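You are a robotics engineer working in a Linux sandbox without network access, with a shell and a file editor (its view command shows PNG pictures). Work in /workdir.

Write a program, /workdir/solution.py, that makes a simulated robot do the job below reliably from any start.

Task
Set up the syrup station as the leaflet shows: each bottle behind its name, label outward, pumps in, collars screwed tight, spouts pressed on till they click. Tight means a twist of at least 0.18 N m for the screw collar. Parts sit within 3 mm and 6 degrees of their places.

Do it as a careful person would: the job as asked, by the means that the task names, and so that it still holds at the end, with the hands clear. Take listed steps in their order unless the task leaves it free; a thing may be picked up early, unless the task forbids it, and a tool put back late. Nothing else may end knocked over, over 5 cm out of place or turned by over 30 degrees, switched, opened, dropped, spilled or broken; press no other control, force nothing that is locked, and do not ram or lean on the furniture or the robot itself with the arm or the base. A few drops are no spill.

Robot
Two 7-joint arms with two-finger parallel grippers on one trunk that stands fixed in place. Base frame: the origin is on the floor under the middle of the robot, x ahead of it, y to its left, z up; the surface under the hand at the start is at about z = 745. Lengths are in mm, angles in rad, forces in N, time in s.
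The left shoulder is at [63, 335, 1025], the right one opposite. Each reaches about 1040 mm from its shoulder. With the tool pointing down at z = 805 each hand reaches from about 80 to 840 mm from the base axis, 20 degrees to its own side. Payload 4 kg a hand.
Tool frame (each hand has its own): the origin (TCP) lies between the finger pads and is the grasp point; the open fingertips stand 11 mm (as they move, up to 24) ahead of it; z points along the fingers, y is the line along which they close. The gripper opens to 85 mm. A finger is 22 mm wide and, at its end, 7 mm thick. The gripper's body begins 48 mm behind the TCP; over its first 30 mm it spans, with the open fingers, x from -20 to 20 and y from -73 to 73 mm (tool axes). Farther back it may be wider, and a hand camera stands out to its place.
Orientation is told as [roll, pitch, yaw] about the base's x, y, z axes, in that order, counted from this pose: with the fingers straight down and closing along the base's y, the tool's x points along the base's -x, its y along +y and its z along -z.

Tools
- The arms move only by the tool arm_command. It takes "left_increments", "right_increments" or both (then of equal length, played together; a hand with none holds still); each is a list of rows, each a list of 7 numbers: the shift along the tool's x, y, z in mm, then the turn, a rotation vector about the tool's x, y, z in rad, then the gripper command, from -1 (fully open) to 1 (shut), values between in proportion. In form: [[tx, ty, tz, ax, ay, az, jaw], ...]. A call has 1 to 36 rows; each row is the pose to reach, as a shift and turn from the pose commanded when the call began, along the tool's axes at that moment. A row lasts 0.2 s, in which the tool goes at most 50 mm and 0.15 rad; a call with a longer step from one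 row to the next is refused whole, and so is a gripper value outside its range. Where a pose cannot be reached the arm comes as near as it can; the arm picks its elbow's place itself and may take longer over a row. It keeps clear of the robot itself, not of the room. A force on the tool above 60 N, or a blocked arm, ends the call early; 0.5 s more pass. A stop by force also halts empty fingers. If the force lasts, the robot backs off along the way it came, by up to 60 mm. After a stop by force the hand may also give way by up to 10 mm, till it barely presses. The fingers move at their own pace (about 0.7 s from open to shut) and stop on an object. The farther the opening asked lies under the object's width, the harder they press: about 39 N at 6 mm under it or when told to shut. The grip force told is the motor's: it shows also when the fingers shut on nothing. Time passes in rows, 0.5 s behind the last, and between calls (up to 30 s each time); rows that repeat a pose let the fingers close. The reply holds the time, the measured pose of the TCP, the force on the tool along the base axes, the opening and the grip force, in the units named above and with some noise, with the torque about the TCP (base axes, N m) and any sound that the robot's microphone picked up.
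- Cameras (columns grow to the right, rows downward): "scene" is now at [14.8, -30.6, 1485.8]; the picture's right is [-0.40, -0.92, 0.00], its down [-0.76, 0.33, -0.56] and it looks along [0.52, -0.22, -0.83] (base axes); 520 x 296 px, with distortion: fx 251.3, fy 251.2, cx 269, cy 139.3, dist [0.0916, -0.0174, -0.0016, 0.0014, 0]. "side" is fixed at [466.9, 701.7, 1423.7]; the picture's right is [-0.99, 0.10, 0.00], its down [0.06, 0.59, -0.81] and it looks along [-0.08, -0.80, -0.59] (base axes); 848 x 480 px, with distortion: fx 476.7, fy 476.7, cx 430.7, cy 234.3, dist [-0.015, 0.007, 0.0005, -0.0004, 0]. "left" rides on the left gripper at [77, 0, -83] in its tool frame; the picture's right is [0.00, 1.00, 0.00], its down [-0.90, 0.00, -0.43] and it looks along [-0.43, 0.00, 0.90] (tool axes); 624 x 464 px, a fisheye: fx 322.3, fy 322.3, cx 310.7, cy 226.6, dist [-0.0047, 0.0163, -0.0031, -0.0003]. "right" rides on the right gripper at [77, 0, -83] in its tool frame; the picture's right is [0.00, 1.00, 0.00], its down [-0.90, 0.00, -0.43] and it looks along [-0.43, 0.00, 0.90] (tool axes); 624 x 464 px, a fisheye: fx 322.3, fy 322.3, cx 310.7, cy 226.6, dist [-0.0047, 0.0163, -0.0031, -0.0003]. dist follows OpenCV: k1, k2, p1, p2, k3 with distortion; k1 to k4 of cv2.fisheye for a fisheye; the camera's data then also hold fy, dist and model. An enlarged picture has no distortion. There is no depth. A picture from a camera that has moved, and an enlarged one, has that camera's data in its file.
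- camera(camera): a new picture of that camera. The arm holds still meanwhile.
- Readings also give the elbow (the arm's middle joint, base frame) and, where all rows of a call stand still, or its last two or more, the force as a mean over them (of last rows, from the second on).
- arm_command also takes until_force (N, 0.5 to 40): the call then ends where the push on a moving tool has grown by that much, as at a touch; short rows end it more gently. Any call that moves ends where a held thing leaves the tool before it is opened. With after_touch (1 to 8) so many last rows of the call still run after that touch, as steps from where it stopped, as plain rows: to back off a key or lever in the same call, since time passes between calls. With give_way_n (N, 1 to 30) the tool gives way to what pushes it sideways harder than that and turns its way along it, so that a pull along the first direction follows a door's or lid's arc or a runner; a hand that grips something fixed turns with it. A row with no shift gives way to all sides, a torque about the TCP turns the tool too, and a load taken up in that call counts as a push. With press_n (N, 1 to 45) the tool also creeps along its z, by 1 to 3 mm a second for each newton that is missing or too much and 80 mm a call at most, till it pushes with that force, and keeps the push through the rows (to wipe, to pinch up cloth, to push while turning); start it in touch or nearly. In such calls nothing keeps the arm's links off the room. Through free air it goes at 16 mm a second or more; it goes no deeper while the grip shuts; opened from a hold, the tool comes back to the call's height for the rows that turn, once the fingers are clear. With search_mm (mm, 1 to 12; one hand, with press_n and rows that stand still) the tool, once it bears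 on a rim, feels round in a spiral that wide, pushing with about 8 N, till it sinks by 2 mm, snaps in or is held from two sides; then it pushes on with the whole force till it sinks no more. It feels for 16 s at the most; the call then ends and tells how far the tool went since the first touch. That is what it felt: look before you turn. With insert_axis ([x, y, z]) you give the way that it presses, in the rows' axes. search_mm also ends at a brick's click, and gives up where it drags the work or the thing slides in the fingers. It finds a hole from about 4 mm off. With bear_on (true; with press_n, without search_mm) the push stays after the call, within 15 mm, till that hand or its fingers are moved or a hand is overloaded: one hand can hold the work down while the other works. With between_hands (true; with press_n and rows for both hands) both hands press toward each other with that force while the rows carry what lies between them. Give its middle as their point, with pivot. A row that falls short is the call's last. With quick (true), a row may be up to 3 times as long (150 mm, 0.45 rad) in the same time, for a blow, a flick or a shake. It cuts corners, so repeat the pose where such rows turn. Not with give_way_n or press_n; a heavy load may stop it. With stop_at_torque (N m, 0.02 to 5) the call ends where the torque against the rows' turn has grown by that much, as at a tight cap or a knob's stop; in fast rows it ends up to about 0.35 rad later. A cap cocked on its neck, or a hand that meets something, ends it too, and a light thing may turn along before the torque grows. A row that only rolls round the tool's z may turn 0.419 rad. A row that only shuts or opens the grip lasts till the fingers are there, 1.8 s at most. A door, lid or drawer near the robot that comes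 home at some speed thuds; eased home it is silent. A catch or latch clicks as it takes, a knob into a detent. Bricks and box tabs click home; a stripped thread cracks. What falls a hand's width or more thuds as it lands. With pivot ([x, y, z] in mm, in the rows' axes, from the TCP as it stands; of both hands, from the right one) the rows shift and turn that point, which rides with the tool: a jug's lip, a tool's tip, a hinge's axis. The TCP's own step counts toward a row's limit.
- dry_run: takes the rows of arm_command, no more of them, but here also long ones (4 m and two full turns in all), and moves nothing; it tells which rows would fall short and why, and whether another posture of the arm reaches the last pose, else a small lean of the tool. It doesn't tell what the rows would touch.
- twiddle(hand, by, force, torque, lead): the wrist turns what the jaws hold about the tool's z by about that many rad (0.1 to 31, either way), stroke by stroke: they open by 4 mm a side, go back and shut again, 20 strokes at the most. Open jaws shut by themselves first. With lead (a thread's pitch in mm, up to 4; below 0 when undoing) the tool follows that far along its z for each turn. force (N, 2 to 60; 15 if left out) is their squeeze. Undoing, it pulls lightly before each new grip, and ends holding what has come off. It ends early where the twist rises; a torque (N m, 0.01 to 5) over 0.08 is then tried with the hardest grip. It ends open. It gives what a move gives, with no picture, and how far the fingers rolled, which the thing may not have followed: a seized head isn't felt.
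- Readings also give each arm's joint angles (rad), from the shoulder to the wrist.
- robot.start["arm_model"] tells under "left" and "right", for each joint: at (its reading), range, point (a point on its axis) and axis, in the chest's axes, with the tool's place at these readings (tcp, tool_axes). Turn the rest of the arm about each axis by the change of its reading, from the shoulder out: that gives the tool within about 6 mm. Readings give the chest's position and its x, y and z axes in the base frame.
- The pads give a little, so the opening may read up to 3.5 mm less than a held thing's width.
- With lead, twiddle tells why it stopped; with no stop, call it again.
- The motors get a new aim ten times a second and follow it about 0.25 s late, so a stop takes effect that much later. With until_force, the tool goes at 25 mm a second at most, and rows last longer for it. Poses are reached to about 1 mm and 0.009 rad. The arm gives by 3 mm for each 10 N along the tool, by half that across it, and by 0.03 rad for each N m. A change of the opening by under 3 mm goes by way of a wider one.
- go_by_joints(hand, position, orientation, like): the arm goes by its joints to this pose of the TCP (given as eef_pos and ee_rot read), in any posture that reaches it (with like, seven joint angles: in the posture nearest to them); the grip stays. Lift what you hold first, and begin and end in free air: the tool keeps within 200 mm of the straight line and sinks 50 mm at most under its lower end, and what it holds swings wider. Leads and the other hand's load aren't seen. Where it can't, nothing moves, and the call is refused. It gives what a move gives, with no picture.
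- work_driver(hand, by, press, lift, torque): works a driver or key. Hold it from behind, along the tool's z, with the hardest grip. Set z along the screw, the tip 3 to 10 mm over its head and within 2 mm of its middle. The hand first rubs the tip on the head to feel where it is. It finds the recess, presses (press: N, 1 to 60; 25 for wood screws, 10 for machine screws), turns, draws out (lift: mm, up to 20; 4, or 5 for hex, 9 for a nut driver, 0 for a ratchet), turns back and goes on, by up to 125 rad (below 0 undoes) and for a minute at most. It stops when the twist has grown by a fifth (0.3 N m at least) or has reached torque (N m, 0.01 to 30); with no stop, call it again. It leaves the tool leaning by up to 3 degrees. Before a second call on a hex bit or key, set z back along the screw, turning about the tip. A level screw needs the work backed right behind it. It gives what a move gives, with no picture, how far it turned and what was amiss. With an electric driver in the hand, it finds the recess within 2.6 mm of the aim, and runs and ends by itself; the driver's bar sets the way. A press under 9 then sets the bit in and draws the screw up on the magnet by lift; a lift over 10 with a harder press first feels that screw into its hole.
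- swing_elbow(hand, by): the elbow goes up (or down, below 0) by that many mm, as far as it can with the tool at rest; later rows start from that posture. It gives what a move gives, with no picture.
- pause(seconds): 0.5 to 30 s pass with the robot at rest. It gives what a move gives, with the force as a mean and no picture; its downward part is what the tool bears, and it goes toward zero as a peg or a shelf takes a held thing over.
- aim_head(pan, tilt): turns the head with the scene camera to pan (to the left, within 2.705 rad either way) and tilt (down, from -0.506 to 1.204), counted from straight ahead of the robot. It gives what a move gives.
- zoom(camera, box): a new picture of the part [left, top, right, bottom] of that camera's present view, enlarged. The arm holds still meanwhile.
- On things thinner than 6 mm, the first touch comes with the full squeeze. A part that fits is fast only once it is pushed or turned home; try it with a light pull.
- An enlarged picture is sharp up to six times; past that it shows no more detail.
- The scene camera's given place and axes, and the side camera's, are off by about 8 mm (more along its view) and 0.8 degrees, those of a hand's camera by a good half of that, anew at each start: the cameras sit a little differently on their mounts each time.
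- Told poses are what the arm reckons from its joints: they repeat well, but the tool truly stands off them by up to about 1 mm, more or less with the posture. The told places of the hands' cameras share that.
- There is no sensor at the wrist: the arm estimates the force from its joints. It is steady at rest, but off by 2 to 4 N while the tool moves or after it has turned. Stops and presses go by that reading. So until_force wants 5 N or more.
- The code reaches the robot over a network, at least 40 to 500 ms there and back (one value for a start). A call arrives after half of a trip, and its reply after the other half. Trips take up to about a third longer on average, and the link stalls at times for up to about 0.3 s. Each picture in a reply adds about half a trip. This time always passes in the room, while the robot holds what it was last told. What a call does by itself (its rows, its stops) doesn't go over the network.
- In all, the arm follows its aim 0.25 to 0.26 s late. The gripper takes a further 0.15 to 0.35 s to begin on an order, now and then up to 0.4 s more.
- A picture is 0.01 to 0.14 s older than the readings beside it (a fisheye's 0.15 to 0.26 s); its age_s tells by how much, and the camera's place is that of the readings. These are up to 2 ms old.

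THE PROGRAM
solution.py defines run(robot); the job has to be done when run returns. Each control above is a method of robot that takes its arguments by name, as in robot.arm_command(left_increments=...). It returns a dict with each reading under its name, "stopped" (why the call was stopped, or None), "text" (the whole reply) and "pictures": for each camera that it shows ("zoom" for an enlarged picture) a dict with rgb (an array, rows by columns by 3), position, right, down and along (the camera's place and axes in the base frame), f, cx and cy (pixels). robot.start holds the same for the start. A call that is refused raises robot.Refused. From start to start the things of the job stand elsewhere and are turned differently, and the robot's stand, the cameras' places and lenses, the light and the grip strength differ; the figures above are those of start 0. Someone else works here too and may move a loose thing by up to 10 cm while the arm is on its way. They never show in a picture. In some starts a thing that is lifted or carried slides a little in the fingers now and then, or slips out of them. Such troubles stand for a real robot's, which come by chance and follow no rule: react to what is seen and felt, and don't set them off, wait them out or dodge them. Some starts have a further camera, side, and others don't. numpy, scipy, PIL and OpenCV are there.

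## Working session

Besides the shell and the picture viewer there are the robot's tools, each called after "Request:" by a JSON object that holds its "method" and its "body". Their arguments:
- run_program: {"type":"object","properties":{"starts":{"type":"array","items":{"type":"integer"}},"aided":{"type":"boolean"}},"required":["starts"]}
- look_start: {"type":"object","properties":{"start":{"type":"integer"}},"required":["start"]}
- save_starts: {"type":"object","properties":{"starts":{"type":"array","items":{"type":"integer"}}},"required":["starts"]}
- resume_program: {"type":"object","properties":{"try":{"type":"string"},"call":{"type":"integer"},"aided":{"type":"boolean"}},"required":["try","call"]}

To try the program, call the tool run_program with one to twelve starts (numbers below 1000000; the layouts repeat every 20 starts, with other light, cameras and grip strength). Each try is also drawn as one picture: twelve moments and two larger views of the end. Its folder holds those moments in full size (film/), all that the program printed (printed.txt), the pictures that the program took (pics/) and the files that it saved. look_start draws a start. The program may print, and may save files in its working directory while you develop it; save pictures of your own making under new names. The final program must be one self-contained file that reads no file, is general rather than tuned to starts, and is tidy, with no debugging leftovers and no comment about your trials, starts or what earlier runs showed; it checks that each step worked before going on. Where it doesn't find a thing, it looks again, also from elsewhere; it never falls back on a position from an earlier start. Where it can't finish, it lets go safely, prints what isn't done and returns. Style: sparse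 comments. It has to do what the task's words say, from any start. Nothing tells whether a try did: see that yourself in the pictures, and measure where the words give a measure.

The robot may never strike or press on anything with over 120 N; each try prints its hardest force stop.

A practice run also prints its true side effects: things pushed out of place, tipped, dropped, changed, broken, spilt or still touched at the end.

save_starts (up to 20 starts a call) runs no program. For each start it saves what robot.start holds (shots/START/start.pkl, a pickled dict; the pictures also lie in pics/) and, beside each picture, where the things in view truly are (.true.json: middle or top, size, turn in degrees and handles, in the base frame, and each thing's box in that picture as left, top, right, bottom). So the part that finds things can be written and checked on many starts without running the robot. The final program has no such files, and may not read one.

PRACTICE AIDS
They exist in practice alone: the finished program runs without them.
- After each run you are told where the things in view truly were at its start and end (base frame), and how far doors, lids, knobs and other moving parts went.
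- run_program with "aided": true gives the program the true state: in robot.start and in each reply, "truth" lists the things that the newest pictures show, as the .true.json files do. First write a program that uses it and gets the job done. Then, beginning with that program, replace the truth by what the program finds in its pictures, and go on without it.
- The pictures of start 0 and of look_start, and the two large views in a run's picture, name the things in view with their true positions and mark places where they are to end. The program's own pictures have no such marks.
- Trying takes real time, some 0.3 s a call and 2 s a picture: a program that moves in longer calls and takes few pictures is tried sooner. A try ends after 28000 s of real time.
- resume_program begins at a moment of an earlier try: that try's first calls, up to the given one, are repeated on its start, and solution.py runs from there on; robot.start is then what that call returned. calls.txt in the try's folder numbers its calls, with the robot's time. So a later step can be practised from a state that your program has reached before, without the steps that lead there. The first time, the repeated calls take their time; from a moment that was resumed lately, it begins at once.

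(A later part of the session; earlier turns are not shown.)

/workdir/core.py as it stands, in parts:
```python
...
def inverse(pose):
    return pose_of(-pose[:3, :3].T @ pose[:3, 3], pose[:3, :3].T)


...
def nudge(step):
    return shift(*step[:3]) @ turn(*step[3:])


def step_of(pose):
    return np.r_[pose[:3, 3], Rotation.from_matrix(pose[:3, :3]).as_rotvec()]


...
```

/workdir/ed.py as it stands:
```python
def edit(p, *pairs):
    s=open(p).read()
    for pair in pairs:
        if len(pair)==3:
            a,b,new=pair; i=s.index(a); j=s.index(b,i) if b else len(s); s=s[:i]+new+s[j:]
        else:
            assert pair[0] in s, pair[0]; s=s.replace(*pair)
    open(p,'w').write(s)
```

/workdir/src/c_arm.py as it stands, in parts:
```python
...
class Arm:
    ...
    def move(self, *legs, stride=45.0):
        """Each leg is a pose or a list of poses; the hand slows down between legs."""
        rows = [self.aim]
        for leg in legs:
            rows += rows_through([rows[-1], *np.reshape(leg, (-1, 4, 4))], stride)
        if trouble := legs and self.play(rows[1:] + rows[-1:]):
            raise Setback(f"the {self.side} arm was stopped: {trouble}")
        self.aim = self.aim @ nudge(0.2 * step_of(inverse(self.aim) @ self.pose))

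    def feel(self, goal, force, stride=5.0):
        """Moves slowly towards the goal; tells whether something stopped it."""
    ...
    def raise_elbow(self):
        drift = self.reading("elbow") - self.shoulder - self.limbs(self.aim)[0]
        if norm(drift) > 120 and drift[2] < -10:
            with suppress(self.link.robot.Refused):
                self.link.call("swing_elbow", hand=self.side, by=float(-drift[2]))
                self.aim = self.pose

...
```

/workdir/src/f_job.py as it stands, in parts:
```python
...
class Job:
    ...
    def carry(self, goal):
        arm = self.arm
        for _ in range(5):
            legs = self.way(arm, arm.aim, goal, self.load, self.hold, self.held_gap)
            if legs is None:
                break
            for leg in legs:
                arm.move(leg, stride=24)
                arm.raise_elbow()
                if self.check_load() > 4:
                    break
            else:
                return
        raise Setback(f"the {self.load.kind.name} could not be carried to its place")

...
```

```bash
cd /workdir && python - <<'E'
from ed import edit
edit('src/c_arm.py',("""        self.aim = self.aim @ nudge(0.2 * step_of(inverse(self.aim) @ self.pose))
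""","""        self.aim = self.aim @ nudge(0.2 * step_of(inverse(self.aim) @ self.pose))
        self.raise_elbow()
"""))
edit('src/f_job.py',("""                arm.raise_elbow()
""",""))
E
./mk dev
```

```text
1690 core.py
```

Request:
{"method": "run_program", "body": {"starts": [132,137,138,139,140,141,142,143,144,145], "aided": true}}

```text
start 132: the program ran to its end; ended at 841 s after 419 calls; force stops 0; side effects: none; picture: runs/030_start132/film.png
truly, at the start (base frame, mm): caramel syrup bottle middle [465.0, 310.0, 822.0], turned -82.0 degrees; syrup pump middle [575.0, -170.0, 845.0], turned -90.0 degrees; mint syrup bottle middle [577.0, 212.0, 822.0], turned 115.0 degrees; syrup pump middle [575.0, -225.0, 845.0], turned -90.0 degrees; raspberry syrup bottle middle [397.0, 212.0, 822.0], turned -59.0 degrees; syrup pump middle [575.0, -280.0, 845.0], turned -90.0 degrees; screw collar middle [480.0, -145.0, 766.0], turned -90.0 degrees; pump spout middle [395.0, -145.0, 768.0], turned -90.0 degrees; screw collar middle [480.0, -213.0, 766.0], turned -90.0 degrees; pump spout middle [395.0, -213.0, 768.0], turned -90.0 degrees; screw collar middle [480.0, -281.0, 766.0], turned -90.0 degrees; pump spout middle [395.0, -281.0, 768.0], turned -90.0 degrees; syrup caddy middle [525.0, 25.0, 775.0], turned -90.0 degrees; teal parts board middle [485.0, 25.0, 814.0], turned -90.0 degrees; syrup station leaflet middle [773.0, 172.0, 878.0], turned -89.0 degrees
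truly, at the end (base frame, mm): caramel syrup bottle middle [526.0, 105.0, 830.0], turned -92.0 degrees; syrup pump middle [526.0, 104.0, 857.0], turned -97.0 degrees; mint syrup bottle middle [525.0, 25.0, 830.0], turned -92.0 degrees; syrup pump middle [525.0, 24.0, 857.0], turned -91.0 degrees; raspberry syrup bottle middle [525.0, -55.0, 830.0], turned -92.0 degrees; syrup pump middle [525.0, -56.0, 857.0], turned -94.0 degrees; screw collar middle [526.0, 105.0, 891.0], turned -83.0 degrees; pump spout middle [511.0, 104.0, 938.0], turned -90.0 degrees; screw collar middle [525.0, 25.0, 891.0], turned -88.0 degrees; pump spout middle [510.0, 24.0, 938.0], turned -91.0 degrees; screw collar middle [525.0, -55.0, 891.0], turned -98.0 degrees; pump spout middle [509.0, -55.0, 938.0], turned -90.0 degrees
The syrup station is set up.

start 137: the program ran to its end; ended at 756 s after 399 calls; force stops 0; side effects: none; picture: runs/030_start137/film.png
truly, at the start (base frame, mm): caramel syrup bottle middle [450.0, 313.0, 822.0], turned 147.0 degrees; syrup pump middle [575.0, -170.0, 845.0], turned -90.0 degrees; mint syrup bottle middle [559.0, 243.0, 822.0], turned 86.0 degrees; syrup pump middle [575.0, -225.0, 845.0], turned -90.0 degrees; raspberry syrup bottle middle [415.0, 215.0, 822.0], turned -85.0 degrees; syrup pump middle [575.0, -280.0, 845.0], turned -90.0 degrees; screw collar middle [480.0, -145.0, 766.0], turned -90.0 degrees; pump spout middle [395.0, -145.0, 768.0], turned -90.0 degrees; screw collar middle [480.0, -213.0, 766.0], turned -90.0 degrees; pump spout middle [395.0, -213.0, 768.0], turned -90.0 degrees; screw collar middle [483.0, -296.0, 766.0], turned -141.0 degrees; pump spout middle [417.0, -297.0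, 768.0], turned -23.0 degrees; syrup caddy middle [525.0, 25.0, 775.0], turned -90.0 degrees; teal parts board middle [485.0, 25.0, 814.0], turned -90.0 degrees
truly, at the end (base frame, mm): caramel syrup bottle middle [525.0, 105.0, 830.0], turned -92.0 degrees; syrup pump middle [526.0, 105.0, 857.0], turned -106.0 degrees; mint syrup bottle middle [525.0, 25.0, 830.0], turned -92.0 degrees; syrup pump middle [525.0, 26.0, 857.0], turned -98.0 degrees; raspberry syrup bottle middle [525.0, -55.0, 830.0], turned -92.0 degrees; syrup pump middle [526.0, -55.0, 857.0], turned -89.0 degrees; screw collar middle [525.0, 105.0, 891.0], turned -126.0 degrees; pump spout middle [510.0, 105.0, 938.0], turned -90.0 degrees; screw collar middle [525.0, 25.0, 891.0], turned -56.0 degrees; pump spout middle [509.0, 26.0, 938.0], turned -90.0 degrees; screw collar middle [525.0, -55.0, 891.0], turned -88.0 degrees; pump spout middle [510.0, -55.0, 938.0], turned -89.0 degrees
The syrup station is set up.

start 138: the program ran to its end; ended at 1039 s after 445 calls; force stops 0; side effects: none; picture: runs/030_start138/film.png
truly, at the start (base frame, mm): caramel syrup bottle middle [515.0, 310.0, 822.0], turned -82.0 degrees; syrup pump middle [625.0, -170.0, 845.0], turned -90.0 degrees; mint syrup bottle middle [593.0, 224.0, 822.0], turned -154.0 degrees; syrup pump middle [625.0, -225.0, 845.0], turned -90.0 degrees; raspberry syrup bottle middle [450.0, 198.0, 822.0], turned 111.0 degrees; syrup pump middle [625.0, -280.0, 845.0], turned -90.0 degrees; screw collar middle [530.0, -145.0, 766.0], turned -90.0 degrees; pump spout middle [445.0, -145.0, 768.0], turned -90.0 degrees; screw collar middle [530.0, -213.0, 766.0], turned -90.0 degrees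; pump spout middle [457.0, -206.0, 768.0], turned 52.0 degrees; screw collar middle [530.0, -281.0, 766.0], turned -90.0 degrees; pump spout middle [445.0, -281.0, 768.0], turned -90.0 degrees; syrup caddy middle [575.0, 25.0, 775.0], turned -90.0 degrees; teal parts board middle [535.0, 25.0, 814.0], turned -90.0 degrees; syrup station leaflet middle [824.0, 198.0, 878.0], turned -87.0 degrees
truly, at the end (base frame, mm): caramel syrup bottle middle [575.0, 105.0, 830.0], turned -92.0 degrees; syrup pump middle [575.0, 105.0, 857.0], turned -96.0 degrees; mint syrup bottle middle [575.0, 25.0, 830.0], turned -92.0 degrees; syrup pump middle [576.0, 24.0, 857.0], turned -83.0 degrees; raspberry syrup bottle middle [575.0, -55.0, 830.0], turned -92.0 degrees; syrup pump middle [575.0, -55.0, 857.0], turned -87.0 degrees; screw collar middle [575.0, 105.0, 891.0], turned -117.0 degrees; pump spout middle [560.0, 105.0, 938.0], turned -91.0 degrees; screw collar middle [575.0, 25.0, 891.0], turned -114.0 degrees; pump spout middle [471.0, 306.0, 768.0], turned 62.0 degrees; screw collar middle [575.0, -55.0, 891.0], turned -75.0 degrees; pump spout middle [560.0, 24.0, 938.0], turned -89.0 degrees; syrup caddy middle [575.0, 25.0, 775.0], turned -90.0 degrees; teal parts board middle [535.0, 25.0, 814.0], turned -90.0 degrees; syrup station leaflet middle [824.0, 198.0, 878.0], turned -87.0 degrees
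Not done: fit the spout of the raspberry bottle; check the spouts.

start 139: the program ran to its end; ended at 779 s after 398 calls; force stops 0; side effects: none; picture: runs/030_start139/film.png
truly, at the start (base frame, mm): caramel syrup bottle middle [532.0, 175.0, 822.0], turned 107.0 degrees; syrup pump middle [625.0, -320.0, 845.0], turned -90.0 degrees; mint syrup bottle middle [623.0, 88.0, 822.0], turned -48.0 degrees; syrup pump middle [625.0, -375.0, 845.0], turned -90.0 degrees; raspberry syrup bottle middle [474.0, 55.0, 822.0], turned 22.0 degrees; syrup pump middle [625.0, -430.0, 845.0], turned -90.0 degrees; screw collar middle [530.0, -295.0, 766.0], turned -90.0 degrees; pump spout middle [445.0, -295.0, 768.0], turned -90.0 degrees; screw collar middle [530.0, -363.0, 766.0], turned -90.0 degrees; pump spout middle [445.0, -363.0, 768.0], turned -90.0 degrees; screw collar middle [545.0, -432.0, 766.0], turned 8.0 degrees; pump spout middle [445.0, -431.0, 768.0], turned -90.0 degrees; syrup caddy middle [575.0, -125.0, 775.0], turned -90.0 degrees; teal parts board middle [535.0, -125.0, 814.0], turned -90.0 degrees
truly, at the end (base frame, mm): caramel syrup bottle middle [575.0, -45.0, 830.0], turned -92.0 degrees; syrup pump middle [575.0, -45.0, 857.0], turned -95.0 degrees; mint syrup bottle middle [575.0, -125.0, 830.0], turned -92.0 degrees; syrup pump middle [575.0, -125.0, 857.0], turned -96.0 degrees; raspberry syrup bottle middle [575.0, -205.0, 830.0], turned -92.0 degrees; syrup pump middle [575.0, -205.0, 857.0], turned -88.0 degrees; screw collar middle [575.0, -45.0, 891.0], turned -95.0 degrees; pump spout middle [560.0, -44.0, 938.0], turned -91.0 degrees; screw collar middle [575.0, -125.0, 891.0], turned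 -107.0 degrees; pump spout middle [560.0, -125.0, 938.0], turned -90.0 degrees; screw collar middle [575.0, -205.0, 891.0], turned -7.0 degrees; pump spout middle [560.0, -205.0, 938.0], turned -91.0 degrees
The syrup station is set up.

start 140: the program ran to its end; ended at 730 s after 418 calls; force stops 0; side effects: none; picture: runs/030_start140/film.png
truly, at the start (base frame, mm): caramel syrup bottle middle [419.0, 132.0, 822.0], turned -170.0 degrees; syrup pump middle [525.0, -320.0, 845.0], turned -90.0 degrees; mint syrup bottle middle [510.0, 80.0, 822.0], turned -102.0 degrees; syrup pump middle [525.0, -375.0, 845.0], turned -90.0 degrees; raspberry syrup bottle middle [365.0, 65.0, 822.0], turned -85.0 degrees; syrup pump middle [525.0, -430.0, 845.0], turned -90.0 degrees; screw collar middle [430.0, -295.0, 766.0], turned -90.0 degrees; pump spout middle [345.0, -295.0, 768.0], turned -90.0 degrees; screw collar middle [430.0, -363.0, 766.0], turned -90.0 degrees; pump spout middle [345.0, -363.0, 768.0], turned -90.0 degrees; screw collar middle [430.0, -431.0, 766.0], turned -90.0 degrees; pump spout middle [345.0, -431.0, 768.0], turned -90.0 degrees; syrup caddy middle [475.0, -125.0, 775.0], turned -90.0 degrees; teal parts board middle [435.0, -125.0, 814.0], turned -90.0 degrees
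truly, at the end (base frame, mm): caramel syrup bottle middle [476.0, -45.0, 830.0], turned -92.0 degrees; syrup pump middle [476.0, -45.0, 857.0], turned -95.0 degrees; mint syrup bottle middle [475.0, -125.0, 830.0], turned -92.0 degrees; syrup pump middle [475.0, -125.0, 857.0], turned -88.0 degrees; raspberry syrup bottle middle [475.0, -205.0, 830.0], turned -92.0 degrees; syrup pump middle [475.0, -205.0, 857.0], turned -97.0 degrees; screw collar middle [476.0, -45.0, 891.0], turned -88.0 degrees; pump spout middle [460.0, -45.0, 938.0], turned -90.0 degrees; screw collar middle [475.0, -125.0, 891.0], turned 7.0 degrees; pump spout middle [460.0, -125.0, 938.0], turned -91.0 degrees; screw collar middle [475.0, -205.0, 891.0], turned -107.0 degrees; pump spout middle [460.0, -205.0, 938.0], turned -90.0 degrees
The syrup station is set up.

start 141: the program ran to its end; ended at 807 s after 433 calls; force stops 0; side effects: none; picture: runs/030_start141/film.png
truly, at the start (base frame, mm): caramel syrup bottle middle [499.0, 156.0, 822.0], turned 124.0 degrees; syrup pump middle [625.0, -320.0, 845.0], turned -90.0 degrees; mint syrup bottle middle [598.0, 72.0, 822.0], turned 151.0 degrees; syrup pump middle [625.0, -375.0, 845.0], turned -90.0 degrees; raspberry syrup bottle middle [465.0, 65.0, 822.0], turned -85.0 degrees; syrup pump middle [625.0, -430.0, 845.0], turned -90.0 degrees; screw collar middle [530.0, -295.0, 766.0], turned -90.0 degrees; pump spout middle [445.0, -295.0, 768.0], turned -90.0 degrees; screw collar middle [530.0, -363.0, 766.0], turned -90.0 degrees; pump spout middle [455.0, -382.0, 768.0], turned 83.0 degrees; screw collar middle [530.0, -431.0, 766.0], turned -90.0 degrees; pump spout middle [435.0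, -442.0, 768.0], turned -128.0 degrees; syrup caddy middle [575.0, -125.0, 775.0], turned -90.0 degrees; teal parts board middle [535.0, -125.0, 814.0], turned -90.0 degrees; syrup station leaflet middle [871.0, 47.0, 878.0], turned -96.0 degrees
truly, at the end (base frame, mm): caramel syrup bottle middle [575.0, -45.0, 830.0], turned -92.0 degrees; syrup pump middle [575.0, -45.0, 857.0], turned -108.0 degrees; mint syrup bottle middle [575.0, -125.0, 830.0], turned -92.0 degrees; syrup pump middle [575.0, -125.0, 857.0], turned -91.0 degrees; raspberry syrup bottle middle [575.0, -205.0, 830.0], turned -92.0 degrees; syrup pump middle [575.0, -205.0, 857.0], turned -82.0 degrees; screw collar middle [575.0, -45.0, 891.0], turned -146.0 degrees; pump spout middle [560.0, -45.0, 938.0], turned -90.0 degrees; screw collar middle [575.0, -125.0, 891.0], turned -77.0 degrees; pump spout middle [560.0, -125.0, 938.0], turned -88.0 degrees; screw collar middle [575.0, -205.0, 891.0], turned -83.0 degrees; pump spout middle [560.0, -205.0, 938.0], turned -89.0 degrees
The syrup station is set up.

start 142: the program ran to its end; ended at 786 s after 434 calls; force stops 0; side effects: none; picture: runs/030_start142/film.png
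truly, at the start (base frame, mm): caramel syrup bottle middle [408.0, 369.0, 822.0], turned -76.0 degrees; syrup pump middle [525.0, -120.0, 845.0], turned -90.0 degrees; mint syrup bottle middle [496.0, 294.0, 822.0], turned -102.0 degrees; syrup pump middle [525.0, -175.0, 845.0], turned -90.0 degrees; raspberry syrup bottle middle [357.0, 284.0, 822.0], turned -95.0 degrees; syrup pump middle [525.0, -230.0, 845.0], turned -90.0 degrees; screw collar middle [430.0, -95.0, 766.0], turned -90.0 degrees; pump spout middle [337.0, -90.0, 768.0], turned 2.0 degrees; screw collar middle [430.0, -163.0, 766.0], turned -90.0 degrees; pump spout middle [345.0, -163.0, 768.0], turned -90.0 degrees; screw collar middle [430.0, -231.0, 766.0], turned -90.0 degrees; pump spout middle [345.0, -231.0, 768.0], turned -90.0 degrees; syrup station leaflet middle [703.0, 257.0, 878.0], turned -89.0 degrees; syrup caddy middle [475.0, 75.0, 775.0], turned -90.0 degrees; teal parts board middle [435.0, 75.0, 814.0], turned -90.0 degrees
truly, at the end (base frame, mm): caramel syrup bottle middle [475.0, 154.0, 830.0], turned -92.0 degrees; syrup pump middle [476.0, 154.0, 857.0], turned -88.0 degrees; mint syrup bottle middle [475.0, 74.0, 830.0], turned -92.0 degrees; syrup pump middle [475.0, 74.0, 857.0], turned -110.0 degrees; raspberry syrup bottle middle [475.0, -6.0, 830.0], turned -92.0 degrees; syrup pump middle [475.0, -6.0, 857.0], turned -105.0 degrees; screw collar middle [475.0, 154.0, 891.0], turned -39.0 degrees; pump spout middle [460.0, 154.0, 938.0], turned -90.0 degrees; screw collar middle [475.0, 74.0, 891.0], turned -113.0 degrees; pump spout middle [459.0, 74.0, 938.0], turned -90.0 degrees; screw collar middle [475.0, -6.0, 891.0], turned -132.0 degrees; pump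 spout middle [460.0, -6.0, 938.0], turned -90.0 degrees
The syrup station is set up.

start 143: the program ran to its end; ended at 739 s after 405 calls; force stops 0; side effects: none; picture: runs/030_start143/film.png
truly, at the start (base frame, mm): caramel syrup bottle middle [465.0, 210.0, 822.0], turned -82.0 degrees; syrup pump middle [575.0, -270.0, 845.0], turned -90.0 degrees; mint syrup bottle middle [560.0, 130.0, 822.0], turned -102.0 degrees; syrup pump middle [575.0, -325.0, 845.0], turned -90.0 degrees; raspberry syrup bottle middle [415.0, 115.0, 822.0], turned -85.0 degrees; syrup pump middle [575.0, -380.0, 845.0], turned -90.0 degrees; screw collar middle [480.0, -245.0, 766.0], turned -90.0 degrees; pump spout middle [395.0, -245.0, 768.0], turned -90.0 degrees; screw collar middle [480.0, -313.0, 766.0], turned -90.0 degrees; pump spout middle [395.0, -313.0, 768.0], turned -90.0 degrees; screw collar middle [489.0, -385.0, 766.0], turned -69.0 degrees; pump spout middle [395.0, -381.0, 768.0], turned -90.0 degrees; syrup caddy middle [525.0, -75.0, 775.0], turned -90.0 degrees; teal parts board middle [485.0, -75.0, 814.0], turned -90.0 degrees
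truly, at the end (base frame, mm): caramel syrup bottle middle [526.0, 5.0, 830.0], turned -92.0 degrees; syrup pump middle [526.0, 5.0, 857.0], turned -92.0 degrees; mint syrup bottle middle [526.0, -75.0, 830.0], turned -92.0 degrees; syrup pump middle [526.0, -75.0, 857.0], turned -88.0 degrees; raspberry syrup bottle middle [525.0, -155.0, 830.0], turned -92.0 degrees; syrup pump middle [526.0, -155.0, 857.0], turned -81.0 degrees; screw collar middle [526.0, 5.0, 891.0], turned -116.0 degrees; pump spout middle [511.0, 5.0, 938.0], turned -91.0 degrees; screw collar middle [526.0, -75.0, 891.0], turned 49.0 degrees; pump spout middle [510.0, -74.0, 938.0], turned -90.0 degrees; screw collar middle [525.0, -155.0, 891.0], turned -80.0 degrees; pump spout middle [510.0, -155.0, 938.0], turned -90.0 degrees
The syrup station is set up.

start 144: the program ran to its end; ended at 822 s after 409 calls; force stops 0; side effects: none; picture: runs/030_start144/film.png
truly, at the start (base frame, mm): caramel syrup bottle middle [515.0, 160.0, 822.0], turned -82.0 degrees; syrup pump middle [625.0, -320.0, 845.0], turned -90.0 degrees; mint syrup bottle middle [610.0, 80.0, 822.0], turned -102.0 degrees; syrup pump middle [625.0, -375.0, 845.0], turned -90.0 degrees; raspberry syrup bottle middle [478.0, 53.0, 822.0], turned 69.0 degrees; syrup pump middle [625.0, -430.0, 845.0], turned -90.0 degrees; screw collar middle [530.0, -295.0, 766.0], turned -90.0 degrees; pump spout middle [445.0, -295.0, 768.0], turned -90.0 degrees; screw collar middle [530.0, -363.0, 766.0], turned -90.0 degrees; pump spout middle [445.0, -363.0, 768.0], turned -90.0 degrees; screw collar middle [511.0, -426.0, 766.0], turned -90.0 degrees; pump spout middle [445.0, -431.0, 768.0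], turned -90.0 degrees; syrup caddy middle [575.0, -125.0, 775.0], turned -90.0 degrees; teal parts board middle [535.0, -125.0, 814.0], turned -90.0 degrees
truly, at the end (base frame, mm): caramel syrup bottle middle [576.0, -45.0, 830.0], turned -92.0 degrees; syrup pump middle [576.0, -45.0, 857.0], turned -96.0 degrees; mint syrup bottle middle [576.0, -125.0, 830.0], turned -92.0 degrees; syrup pump middle [576.0, -125.0, 857.0], turned -89.0 degrees; raspberry syrup bottle middle [575.0, -205.0, 830.0], turned -92.0 degrees; syrup pump middle [575.0, -205.0, 857.0], turned -97.0 degrees; screw collar middle [576.0, -45.0, 891.0], turned -111.0 degrees; pump spout middle [561.0, -45.0, 938.0], turned -91.0 degrees; screw collar middle [576.0, -125.0, 891.0], turned -6.0 degrees; pump spout middle [560.0, -125.0, 938.0], turned -90.0 degrees; screw collar middle [575.0, -205.0, 891.0], turned -173.0 degrees; pump spout middle [560.0, -205.0, 938.0], turned -91.0 degrees
The syrup station is set up.

start 145: the program ran to its end; ended at 846 s after 434 calls; force stops 0; side effects: none; picture: runs/030_start145/film.png
truly, at the start (base frame, mm): caramel syrup bottle middle [445.0, 364.0, 822.0], turned -169.0 degrees; syrup pump middle [575.0, -120.0, 845.0], turned -90.0 degrees; mint syrup bottle middle [571.0, 277.0, 822.0], turned -135.0 degrees; syrup pump middle [575.0, -175.0, 845.0], turned -90.0 degrees; raspberry syrup bottle middle [415.0, 265.0, 822.0], turned -85.0 degrees; syrup pump middle [575.0, -230.0, 845.0], turned -90.0 degrees; screw collar middle [480.0, -95.0, 766.0], turned -90.0 degrees; pump spout middle [397.0, -69.0, 768.0], turned -172.0 degrees; screw collar middle [480.0, -163.0, 766.0], turned -90.0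 degrees; pump spout middle [395.0, -163.0, 768.0], turned -90.0 degrees; screw collar middle [480.0, -231.0, 766.0], turned -90.0 degrees; pump spout middle [404.0, -221.0, 768.0], turned -72.0 degrees; syrup caddy middle [525.0, 75.0, 775.0], turned -90.0 degrees; teal parts board middle [485.0, 75.0, 814.0], turned -90.0 degrees; syrup station leaflet middle [814.0, 207.0, 878.0], turned -92.0 degrees
truly, at the end (base frame, mm): caramel syrup bottle middle [526.0, 155.0, 830.0], turned -91.0 degrees; syrup pump middle [526.0, 154.0, 857.0], turned -88.0 degrees; mint syrup bottle middle [526.0, 75.0, 830.0], turned -92.0 degrees; syrup pump middle [526.0, 75.0, 857.0], turned -93.0 degrees; raspberry syrup bottle middle [525.0, -5.0, 830.0], turned -92.0 degrees; syrup pump middle [525.0, -5.0, 857.0], turned -95.0 degrees; screw collar middle [526.0, 155.0, 891.0], turned -110.0 degrees; pump spout middle [511.0, 154.0, 938.0], turned -89.0 degrees; screw collar middle [526.0, 75.0, 891.0], turned -19.0 degrees; pump spout middle [511.0, 74.0, 938.0], turned -89.0 degrees; screw collar middle [525.0, -5.0, 891.0], turned -95.0 degrees; pump spout middle [510.0, -5.0, 938.0], turned -90.0 degrees
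The syrup station is set up.
```

```bash
cd /workdir; ./mg 030; grep -n "spou" runs/030_start138/log.txt | grep -v "held#" | tail -70 | cut -c1-190
```

```text
132 grip 43 near 0.66 0.70 0.89 0.76 held 0.72 0.64 0.83 0.72 over [22, 22, 22] Nm 0.44 0.54 0.45 strokes 16 ins [17, 13] F 12 wall 291
137 grip 32 near 0.64 0.73 0.88 0.71 held 0.59 0.67 0.84 0.77 over [21, 24, 22] Nm 0.46 0.43 0.38 strokes 17 ins [13] F 12 wall 290
138 grip 29 near 0.62 0.71 0.90 0.00 held 0.73 0.69 0.83 0.76 over [20, 20, 20] Nm 0.26 0.26 0.42 strokes 17 ins [9, 13] F 12 wall 286 fallen
      Could not fit the spout of the mint bottle: the fingers did not close on the spout.
      Could not fit the spout of the raspberry bottle: there is no clear way for the left hand.
      Could not fit the spout of the raspberry bottle: there is no clear way for the left hand.
      Could not fit the spout of the raspberry bottle: there is no clear way for the left hand.
      Could not fit the spout of the raspberry bottle: there is no clear way for the left hand.
139 grip 36 near 0.57 0.69 0.90 0.73 held 0.60 0.65 0.85 0.79 over [23, 25, 24] Nm 0.41 0.47 0.50 strokes 15 ins [9] F 11 wall 325
140 grip 38 near 0.63 0.71 0.91 0.74 held 0.56 0.69 0.79 0.74 over [23, 22, 22] Nm 0.45 0.42 0.67 strokes 15 ins [9] F 7 wall 341
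      Could not fit the mint bottle: a bottle has been moved.
141 grip 38 near 0.61 0.71 0.91 0.76 held 0.72 0.70 0.90 0.77 over [19, 20, 19] Nm 0.39 0.38 0.40 strokes 16 ins [] F 11 wall 329
      Could not fit the raspberry bottle: a bottle has been moved.
142 grip 40 near 0.65 0.62 0.86 0.67 held 0.75 0.63 0.83 0.70 over [22, 21, 23] Nm 0.45 0.55 0.50 strokes 16 ins [9] F 10 wall 269
      Could not fit the collar of the caramel bottle: the fingers did not close on the collar.
143 grip 26 near 0.59 0.69 0.89 0.72 held 0.76 0.68 0.90 0.82 over [18, 19, 19] Nm 0.30 0.26 0.27 strokes 21 ins [] F 12 wall 300
144 grip 42 near 0.58 0.69 0.89 0.71 held 0.75 0.65 0.91 0.78 over [25, 23, 24] Nm 0.48 0.30 0.58 strokes 16 ins [] F 11 wall 330
145 grip 27 near 0.60 0.65 0.90 0.72 held 0.68 0.65 0.83 0.76 over [19, 17, 17] Nm 0.40 0.39 0.36 strokes 19 ins [9] F 10 wall 267
402:#414-414 t942 plan (spou[455. -43. 779.] ((0 [574.1 -54.3 927.5]/0)))  cpu 0.1
403:#414-414 t942 plan (spou[448. -70. 779.] ((0 [574.1 -54.3 927.5]/0)))  cpu 0.1
404:#414-414 t942 plan (spou[455. -71. 779.] ((0 [574.1 -54.3 927.5]/0)))  cpu 0.1
405:#414-414 t942 plan (spou[462. -69. 779.] ((0 [574.1 -54.3 927.5]/0)))  cpu 0.1
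406:#414-414 t942 plan (spou[467. -64. 779.] ((0 [574.1 -54.3 927.5]/0)))  cpu 0.1
407:#414-414 t942 plan (spou[468. -57. 779.] ((0 [574.1 -54.3 927.5]/0)))  cpu 0.1
408:#414-414 t942 plan (spou[466. -50. 779.] ((0 [574.1 -54.3 927.5]/0)))  cpu 0.1
409:#414-414 t942 plan (spou[461. -45. 779.] ((0 [574.1 -54.3 927.5]/0)))  cpu 0.1
410:#414-414 t942 plan (spou[454. -43. 779.] ((0 [574.1 -54.3 927.5]/0)))  cpu 0.1
411:#414-414 t942 plan (spou[447. -45. 779.] ((0 [574.1 -54.3 927.5]/0)))  cpu 0.1
412:#414-414 t942 plan (spou[442. -50. 779.] ((0 [574.1 -54.3 927.5]/0)))  cpu 0.1
413:#414-414 t942 plan (spou[440. -58. 779.] ((0 [574.1 -54.3 927.5]/0)))  cpu 0.1
414:#414-414 t942 plan (spou[442. -65. 779.] ((0 [574.1 -54.3 927.5]/0)))  cpu 0.1
415:#414-414 t942 plan (spou[466. -53. 774.] ((0 [574.1 -54.3 927.5]/0))) -> (l [-14.1  -0.   31.3]/140 28 [  0.  80. 170.]/0) cpu 0.2
416:#414-414 t942 plan (spou[463. -48. 774.] ((0 [574.1 -54.3 927.5]/0))) -> (l [-14.1  -0.   31.3]/140 28 [  0.  80. 170.]/0) cpu 0.2
417:#414-414 t942 plan (spou[457. -45. 774.] ((0 [574.1 -54.3 927.5]/0))) -> (l [-19.1  -0.   25.5]/120 28 [  0.  80. 170.]/0) cpu 0.3
418:#414-414 t942 plan (spou[451. -45. 774.] ((0 [574.1 -54.3 927.5]/0))) -> (l [-20.1   0.   21.8]/110 28 [  0.  80. 170.]/0) cpu 0.3
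419:#414-414 t942 plan (spou[445. -48. 774.] ((0 [574.1 -54.3 927.5]/0))) -> (l [-20.1   0.   21.8]/110 28 [  0.  80. 170.]/0) cpu 0.3
420:#414-414 t942 plan (spou[442. -54. 774.] ((0 [574.1 -54.3 927.5]/0))) -> (l [20.1  0.  21.8]/110 28 [  0.  80. 170.]/0) cpu 0.3
421:#414-414 t942 plan (spou[442. -61. 774.] ((0 [574.1 -54.3 927.5]/0))) -> (l [20.1 -0.  18.1]/100 28 [  0.  80. 170.]/0) cpu 0.2
422:#414-414 t942 plan (spou[445. -66. 774.] ((0 [574.1 -54.3 927.5]/0))) -> (l [20.1 -0.  18.1]/100 28 [  0.  80. 170.]/0) cpu 0.3
423:#414-414 t942 plan (spou[451. -70. 774.] ((0 [574.1 -54.3 927.5]/0))) -> (l [19.1  0.  25.5]/120 28 [  0.  80. 170.]/0) cpu 0.3
424:#414-414 t942 plan (spou[458. -69. 774.] ((0 [574.1 -54.3 927.5]/0))) -> (l [20.1  0.  21.8]/110 28 [  0.  80. 170.]/0) cpu 0.2
425:#414-414 t942 plan (spou[464. -66. 774.] ((0 [574.1 -54.3 927.5]/0))) -> (l [20.1  0.  21.8]/110 28 [  0.  80. 170.]/0) cpu 0.3
426:#414-414 t942 plan (spou[467. -60. 774.] ((0 [574.1 -54.3 927.5]/0))) -> (l [20.1  0.  21.8]/110 28 [  0.  80. 170.]/0) cpu 0.2
427:#414-414 t942 plan (spou[466. -61. 774.] ((0 [574.1 -54.3 927.5]/0))) -> (r [-14.1   0.   31.3]/140 28 [  0.  80. 170.]/0) cpu 0.2
428:#414-414 t942 plan (spou[467. -54. 774.] ((0 [574.1 -54.3 927.5]/0))) -> (l [-14.1   0.   31.3]/140 28 [  0.  80. 170.]/0) cpu 0.2
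429:#414-414 t942 plan (spou[464. -48. 774.] ((0 [574.1 -54.3 927.5]/0))) -> (r [20.1  0.  18.1]/100 28 [  0.  80. 170.]/0) cpu 0.2
430:#414-414 t942 plan (spou[458. -45. 774.] ((0 [574.1 -54.3 927.5]/0))) -> (r [-14.1   0.   31.3]/140 28 [  0.  80. 170.]/0) cpu 0.2
431:#414-414 t942 plan (spou[451. -45. 774.] ((0 [574.1 -54.3 927.5]/0))) -> (r [-17.    0.   28.8]/130 28 [  0.  80. 170.]/0) cpu 0.2
432:#414-414 t942 plan (spou[446. -48. 774.] ((0 [574.1 -54.3 927.5]/0))) -> (r [20.1  0.  21.8]/110 28 [  0.  80. 170.]/0) cpu 0.3
433:#414-414 t942 plan (spou[442. -53. 774.] ((0 [574.1 -54.3 927.5]/0))) -> (r [20.1  0.  18.1]/100 28 [  0.  80. 170.]/0) cpu 0.3
434:#414-414 t942 plan (spou[442. -60. 774.] ((0 [574.1 -54.3 927.5]/0))) -> (l [20.1  0.  18.1]/100 28 [  0.  80. 170.]/0) cpu 0.3
435:#414-414 t942 plan (spou[445. -66. 774.] ((0 [574.1 -54.3 927.5]/0))) -> (l [20.1  0.  18.1]/100 28 [  0.  80. 170.]/0) cpu 0.3
436:#414-414 t942 plan (spou[450. -69. 774.] ((0 [574.1 -54.3 927.5]/0))) -> (r [19.1 -0.  25.5]/120 28 [  0.  80. 170.]/0) cpu 0.3
437:#414-414 t942 plan (spou[457. -70. 774.] ((0 [574.1 -54.3 927.5]/0))) -> (r [17.   0.  28.8]/130 28 [  0.  80. 170.]/0) cpu 0.2
438:#414-414 t942 plan (spou[463. -67. 774.] ((0 [574.1 -54.3 927.5]/0))) -> (r [17.   0.  28.8]/130 28 [  0.  80. 170.]/0) cpu 0.2
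439:#414-414 t942 plan (spou[ 427. -127.  768.] ((0.00 [454.4 302.7 760.5]/0) (0.00 [455.3 299.4 760.5]/0) (0.00 [457.8 297.  760.5]/0) (0.00 [461.1 296.1 760.5]/0) (0.00 [464.4 297.1 760.5]
440:     near#421 spou 0.72 moved [-3.5  1.3  0. ] err [0.5 0.6 1.5] yaw 33.6 tilt 72
441:#414-423 t1003 take (spou[ 426. -127.  767.] l [ 8.7  0.  24.5]/120 28)  cpu 0.7
453:#414-445 t1038 relay (spou[457. 309. 760.] [574.1 -54.3 927.5]/0) -> True cpu 98.7
454:#414-445 t1038 install (((spou 2)))  cpu 98.9
455:#445-445 t1038 hunt ((spou)) SETBACK there is no clear way for the left hand
456:#445-445 t1038 install (((spou 2))) SETBACK there is no clear way for the left hand
457:PRINT Could not fit the spout of the raspberry bottle: there is no clear way for the left hand.
458:#445-445 t1038 hunt ((spou)) SETBACK there is no clear way for the left hand
459:#445-445 t1038 install (((spou 2))) SETBACK there is no clear way for the left hand
460:PRINT Could not fit the spout of the raspberry bottle: there is no clear way for the left hand.
461:#445-445 t1038 hunt ((spou)) SETBACK there is no clear way for the left hand
462:#445-445 t1038 install (((spou 2))) SETBACK there is no clear way for the left hand
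463:PRINT Could not fit the spout of the raspberry bottle: there is no clear way for the left hand.
464:#445-445 t1038 hunt ((spou)) SETBACK there is no clear way for the left hand
465:#445-445 t1038 install (((spou 2))) SETBACK there is no clear way for the left hand
466:PRINT Could not fit the spout of the raspberry bottle: there is no clear way for the left hand.
467:#445-445 t1038 hunt ((spou)) SETBACK there is no clear way for the left hand
468:#445-445 t1038 install (((spou 2))) SETBACK there is no clear way for the left hand
469:PRINT Could not fit the spout of the raspberry bottle: there is no clear way for the left hand.
470:#445-445 t1038 hunt ((spou)) SETBACK there is no clear way for the left hand
471:#445-445 t1038 install (((spou 2))) SETBACK there is no clear way for the left hand
472:PRINT Could not fit the spout of the raspberry bottle: there is no clear way for the left hand.
473:#445-445 t1038 hunt ((spou)) SETBACK there is no clear way for the left hand
474:#445-445 t1038 install (((spou 2))) SETBACK there is no clear way for the left hand
475:PRINT Could not fit the spout of the raspberry bottle: there is no clear way for the left hand.
476:#445-445 t1038 hunt ((spou)) SETBACK there is no clear way for the left hand
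477:#445-445 t1038 install (((spou 2))) SETBACK there is no clear way for the left hand
478:PRINT Could not fit the spout of the raspberry bottle: there is no clear way for the left hand.
479:#445-445 t1038 hunt ((spou)) SETBACK there is no clear way for the left hand
480:#445-445 t1038 install (((spou 2))) SETBACK there is no clear way for the left hand
481:PRINT Could not fit the spout of the raspberry bottle: there is no clear way for the left hand.
483:PRINT Not done: fit the spout of the raspberry bottle; check the spouts.
```

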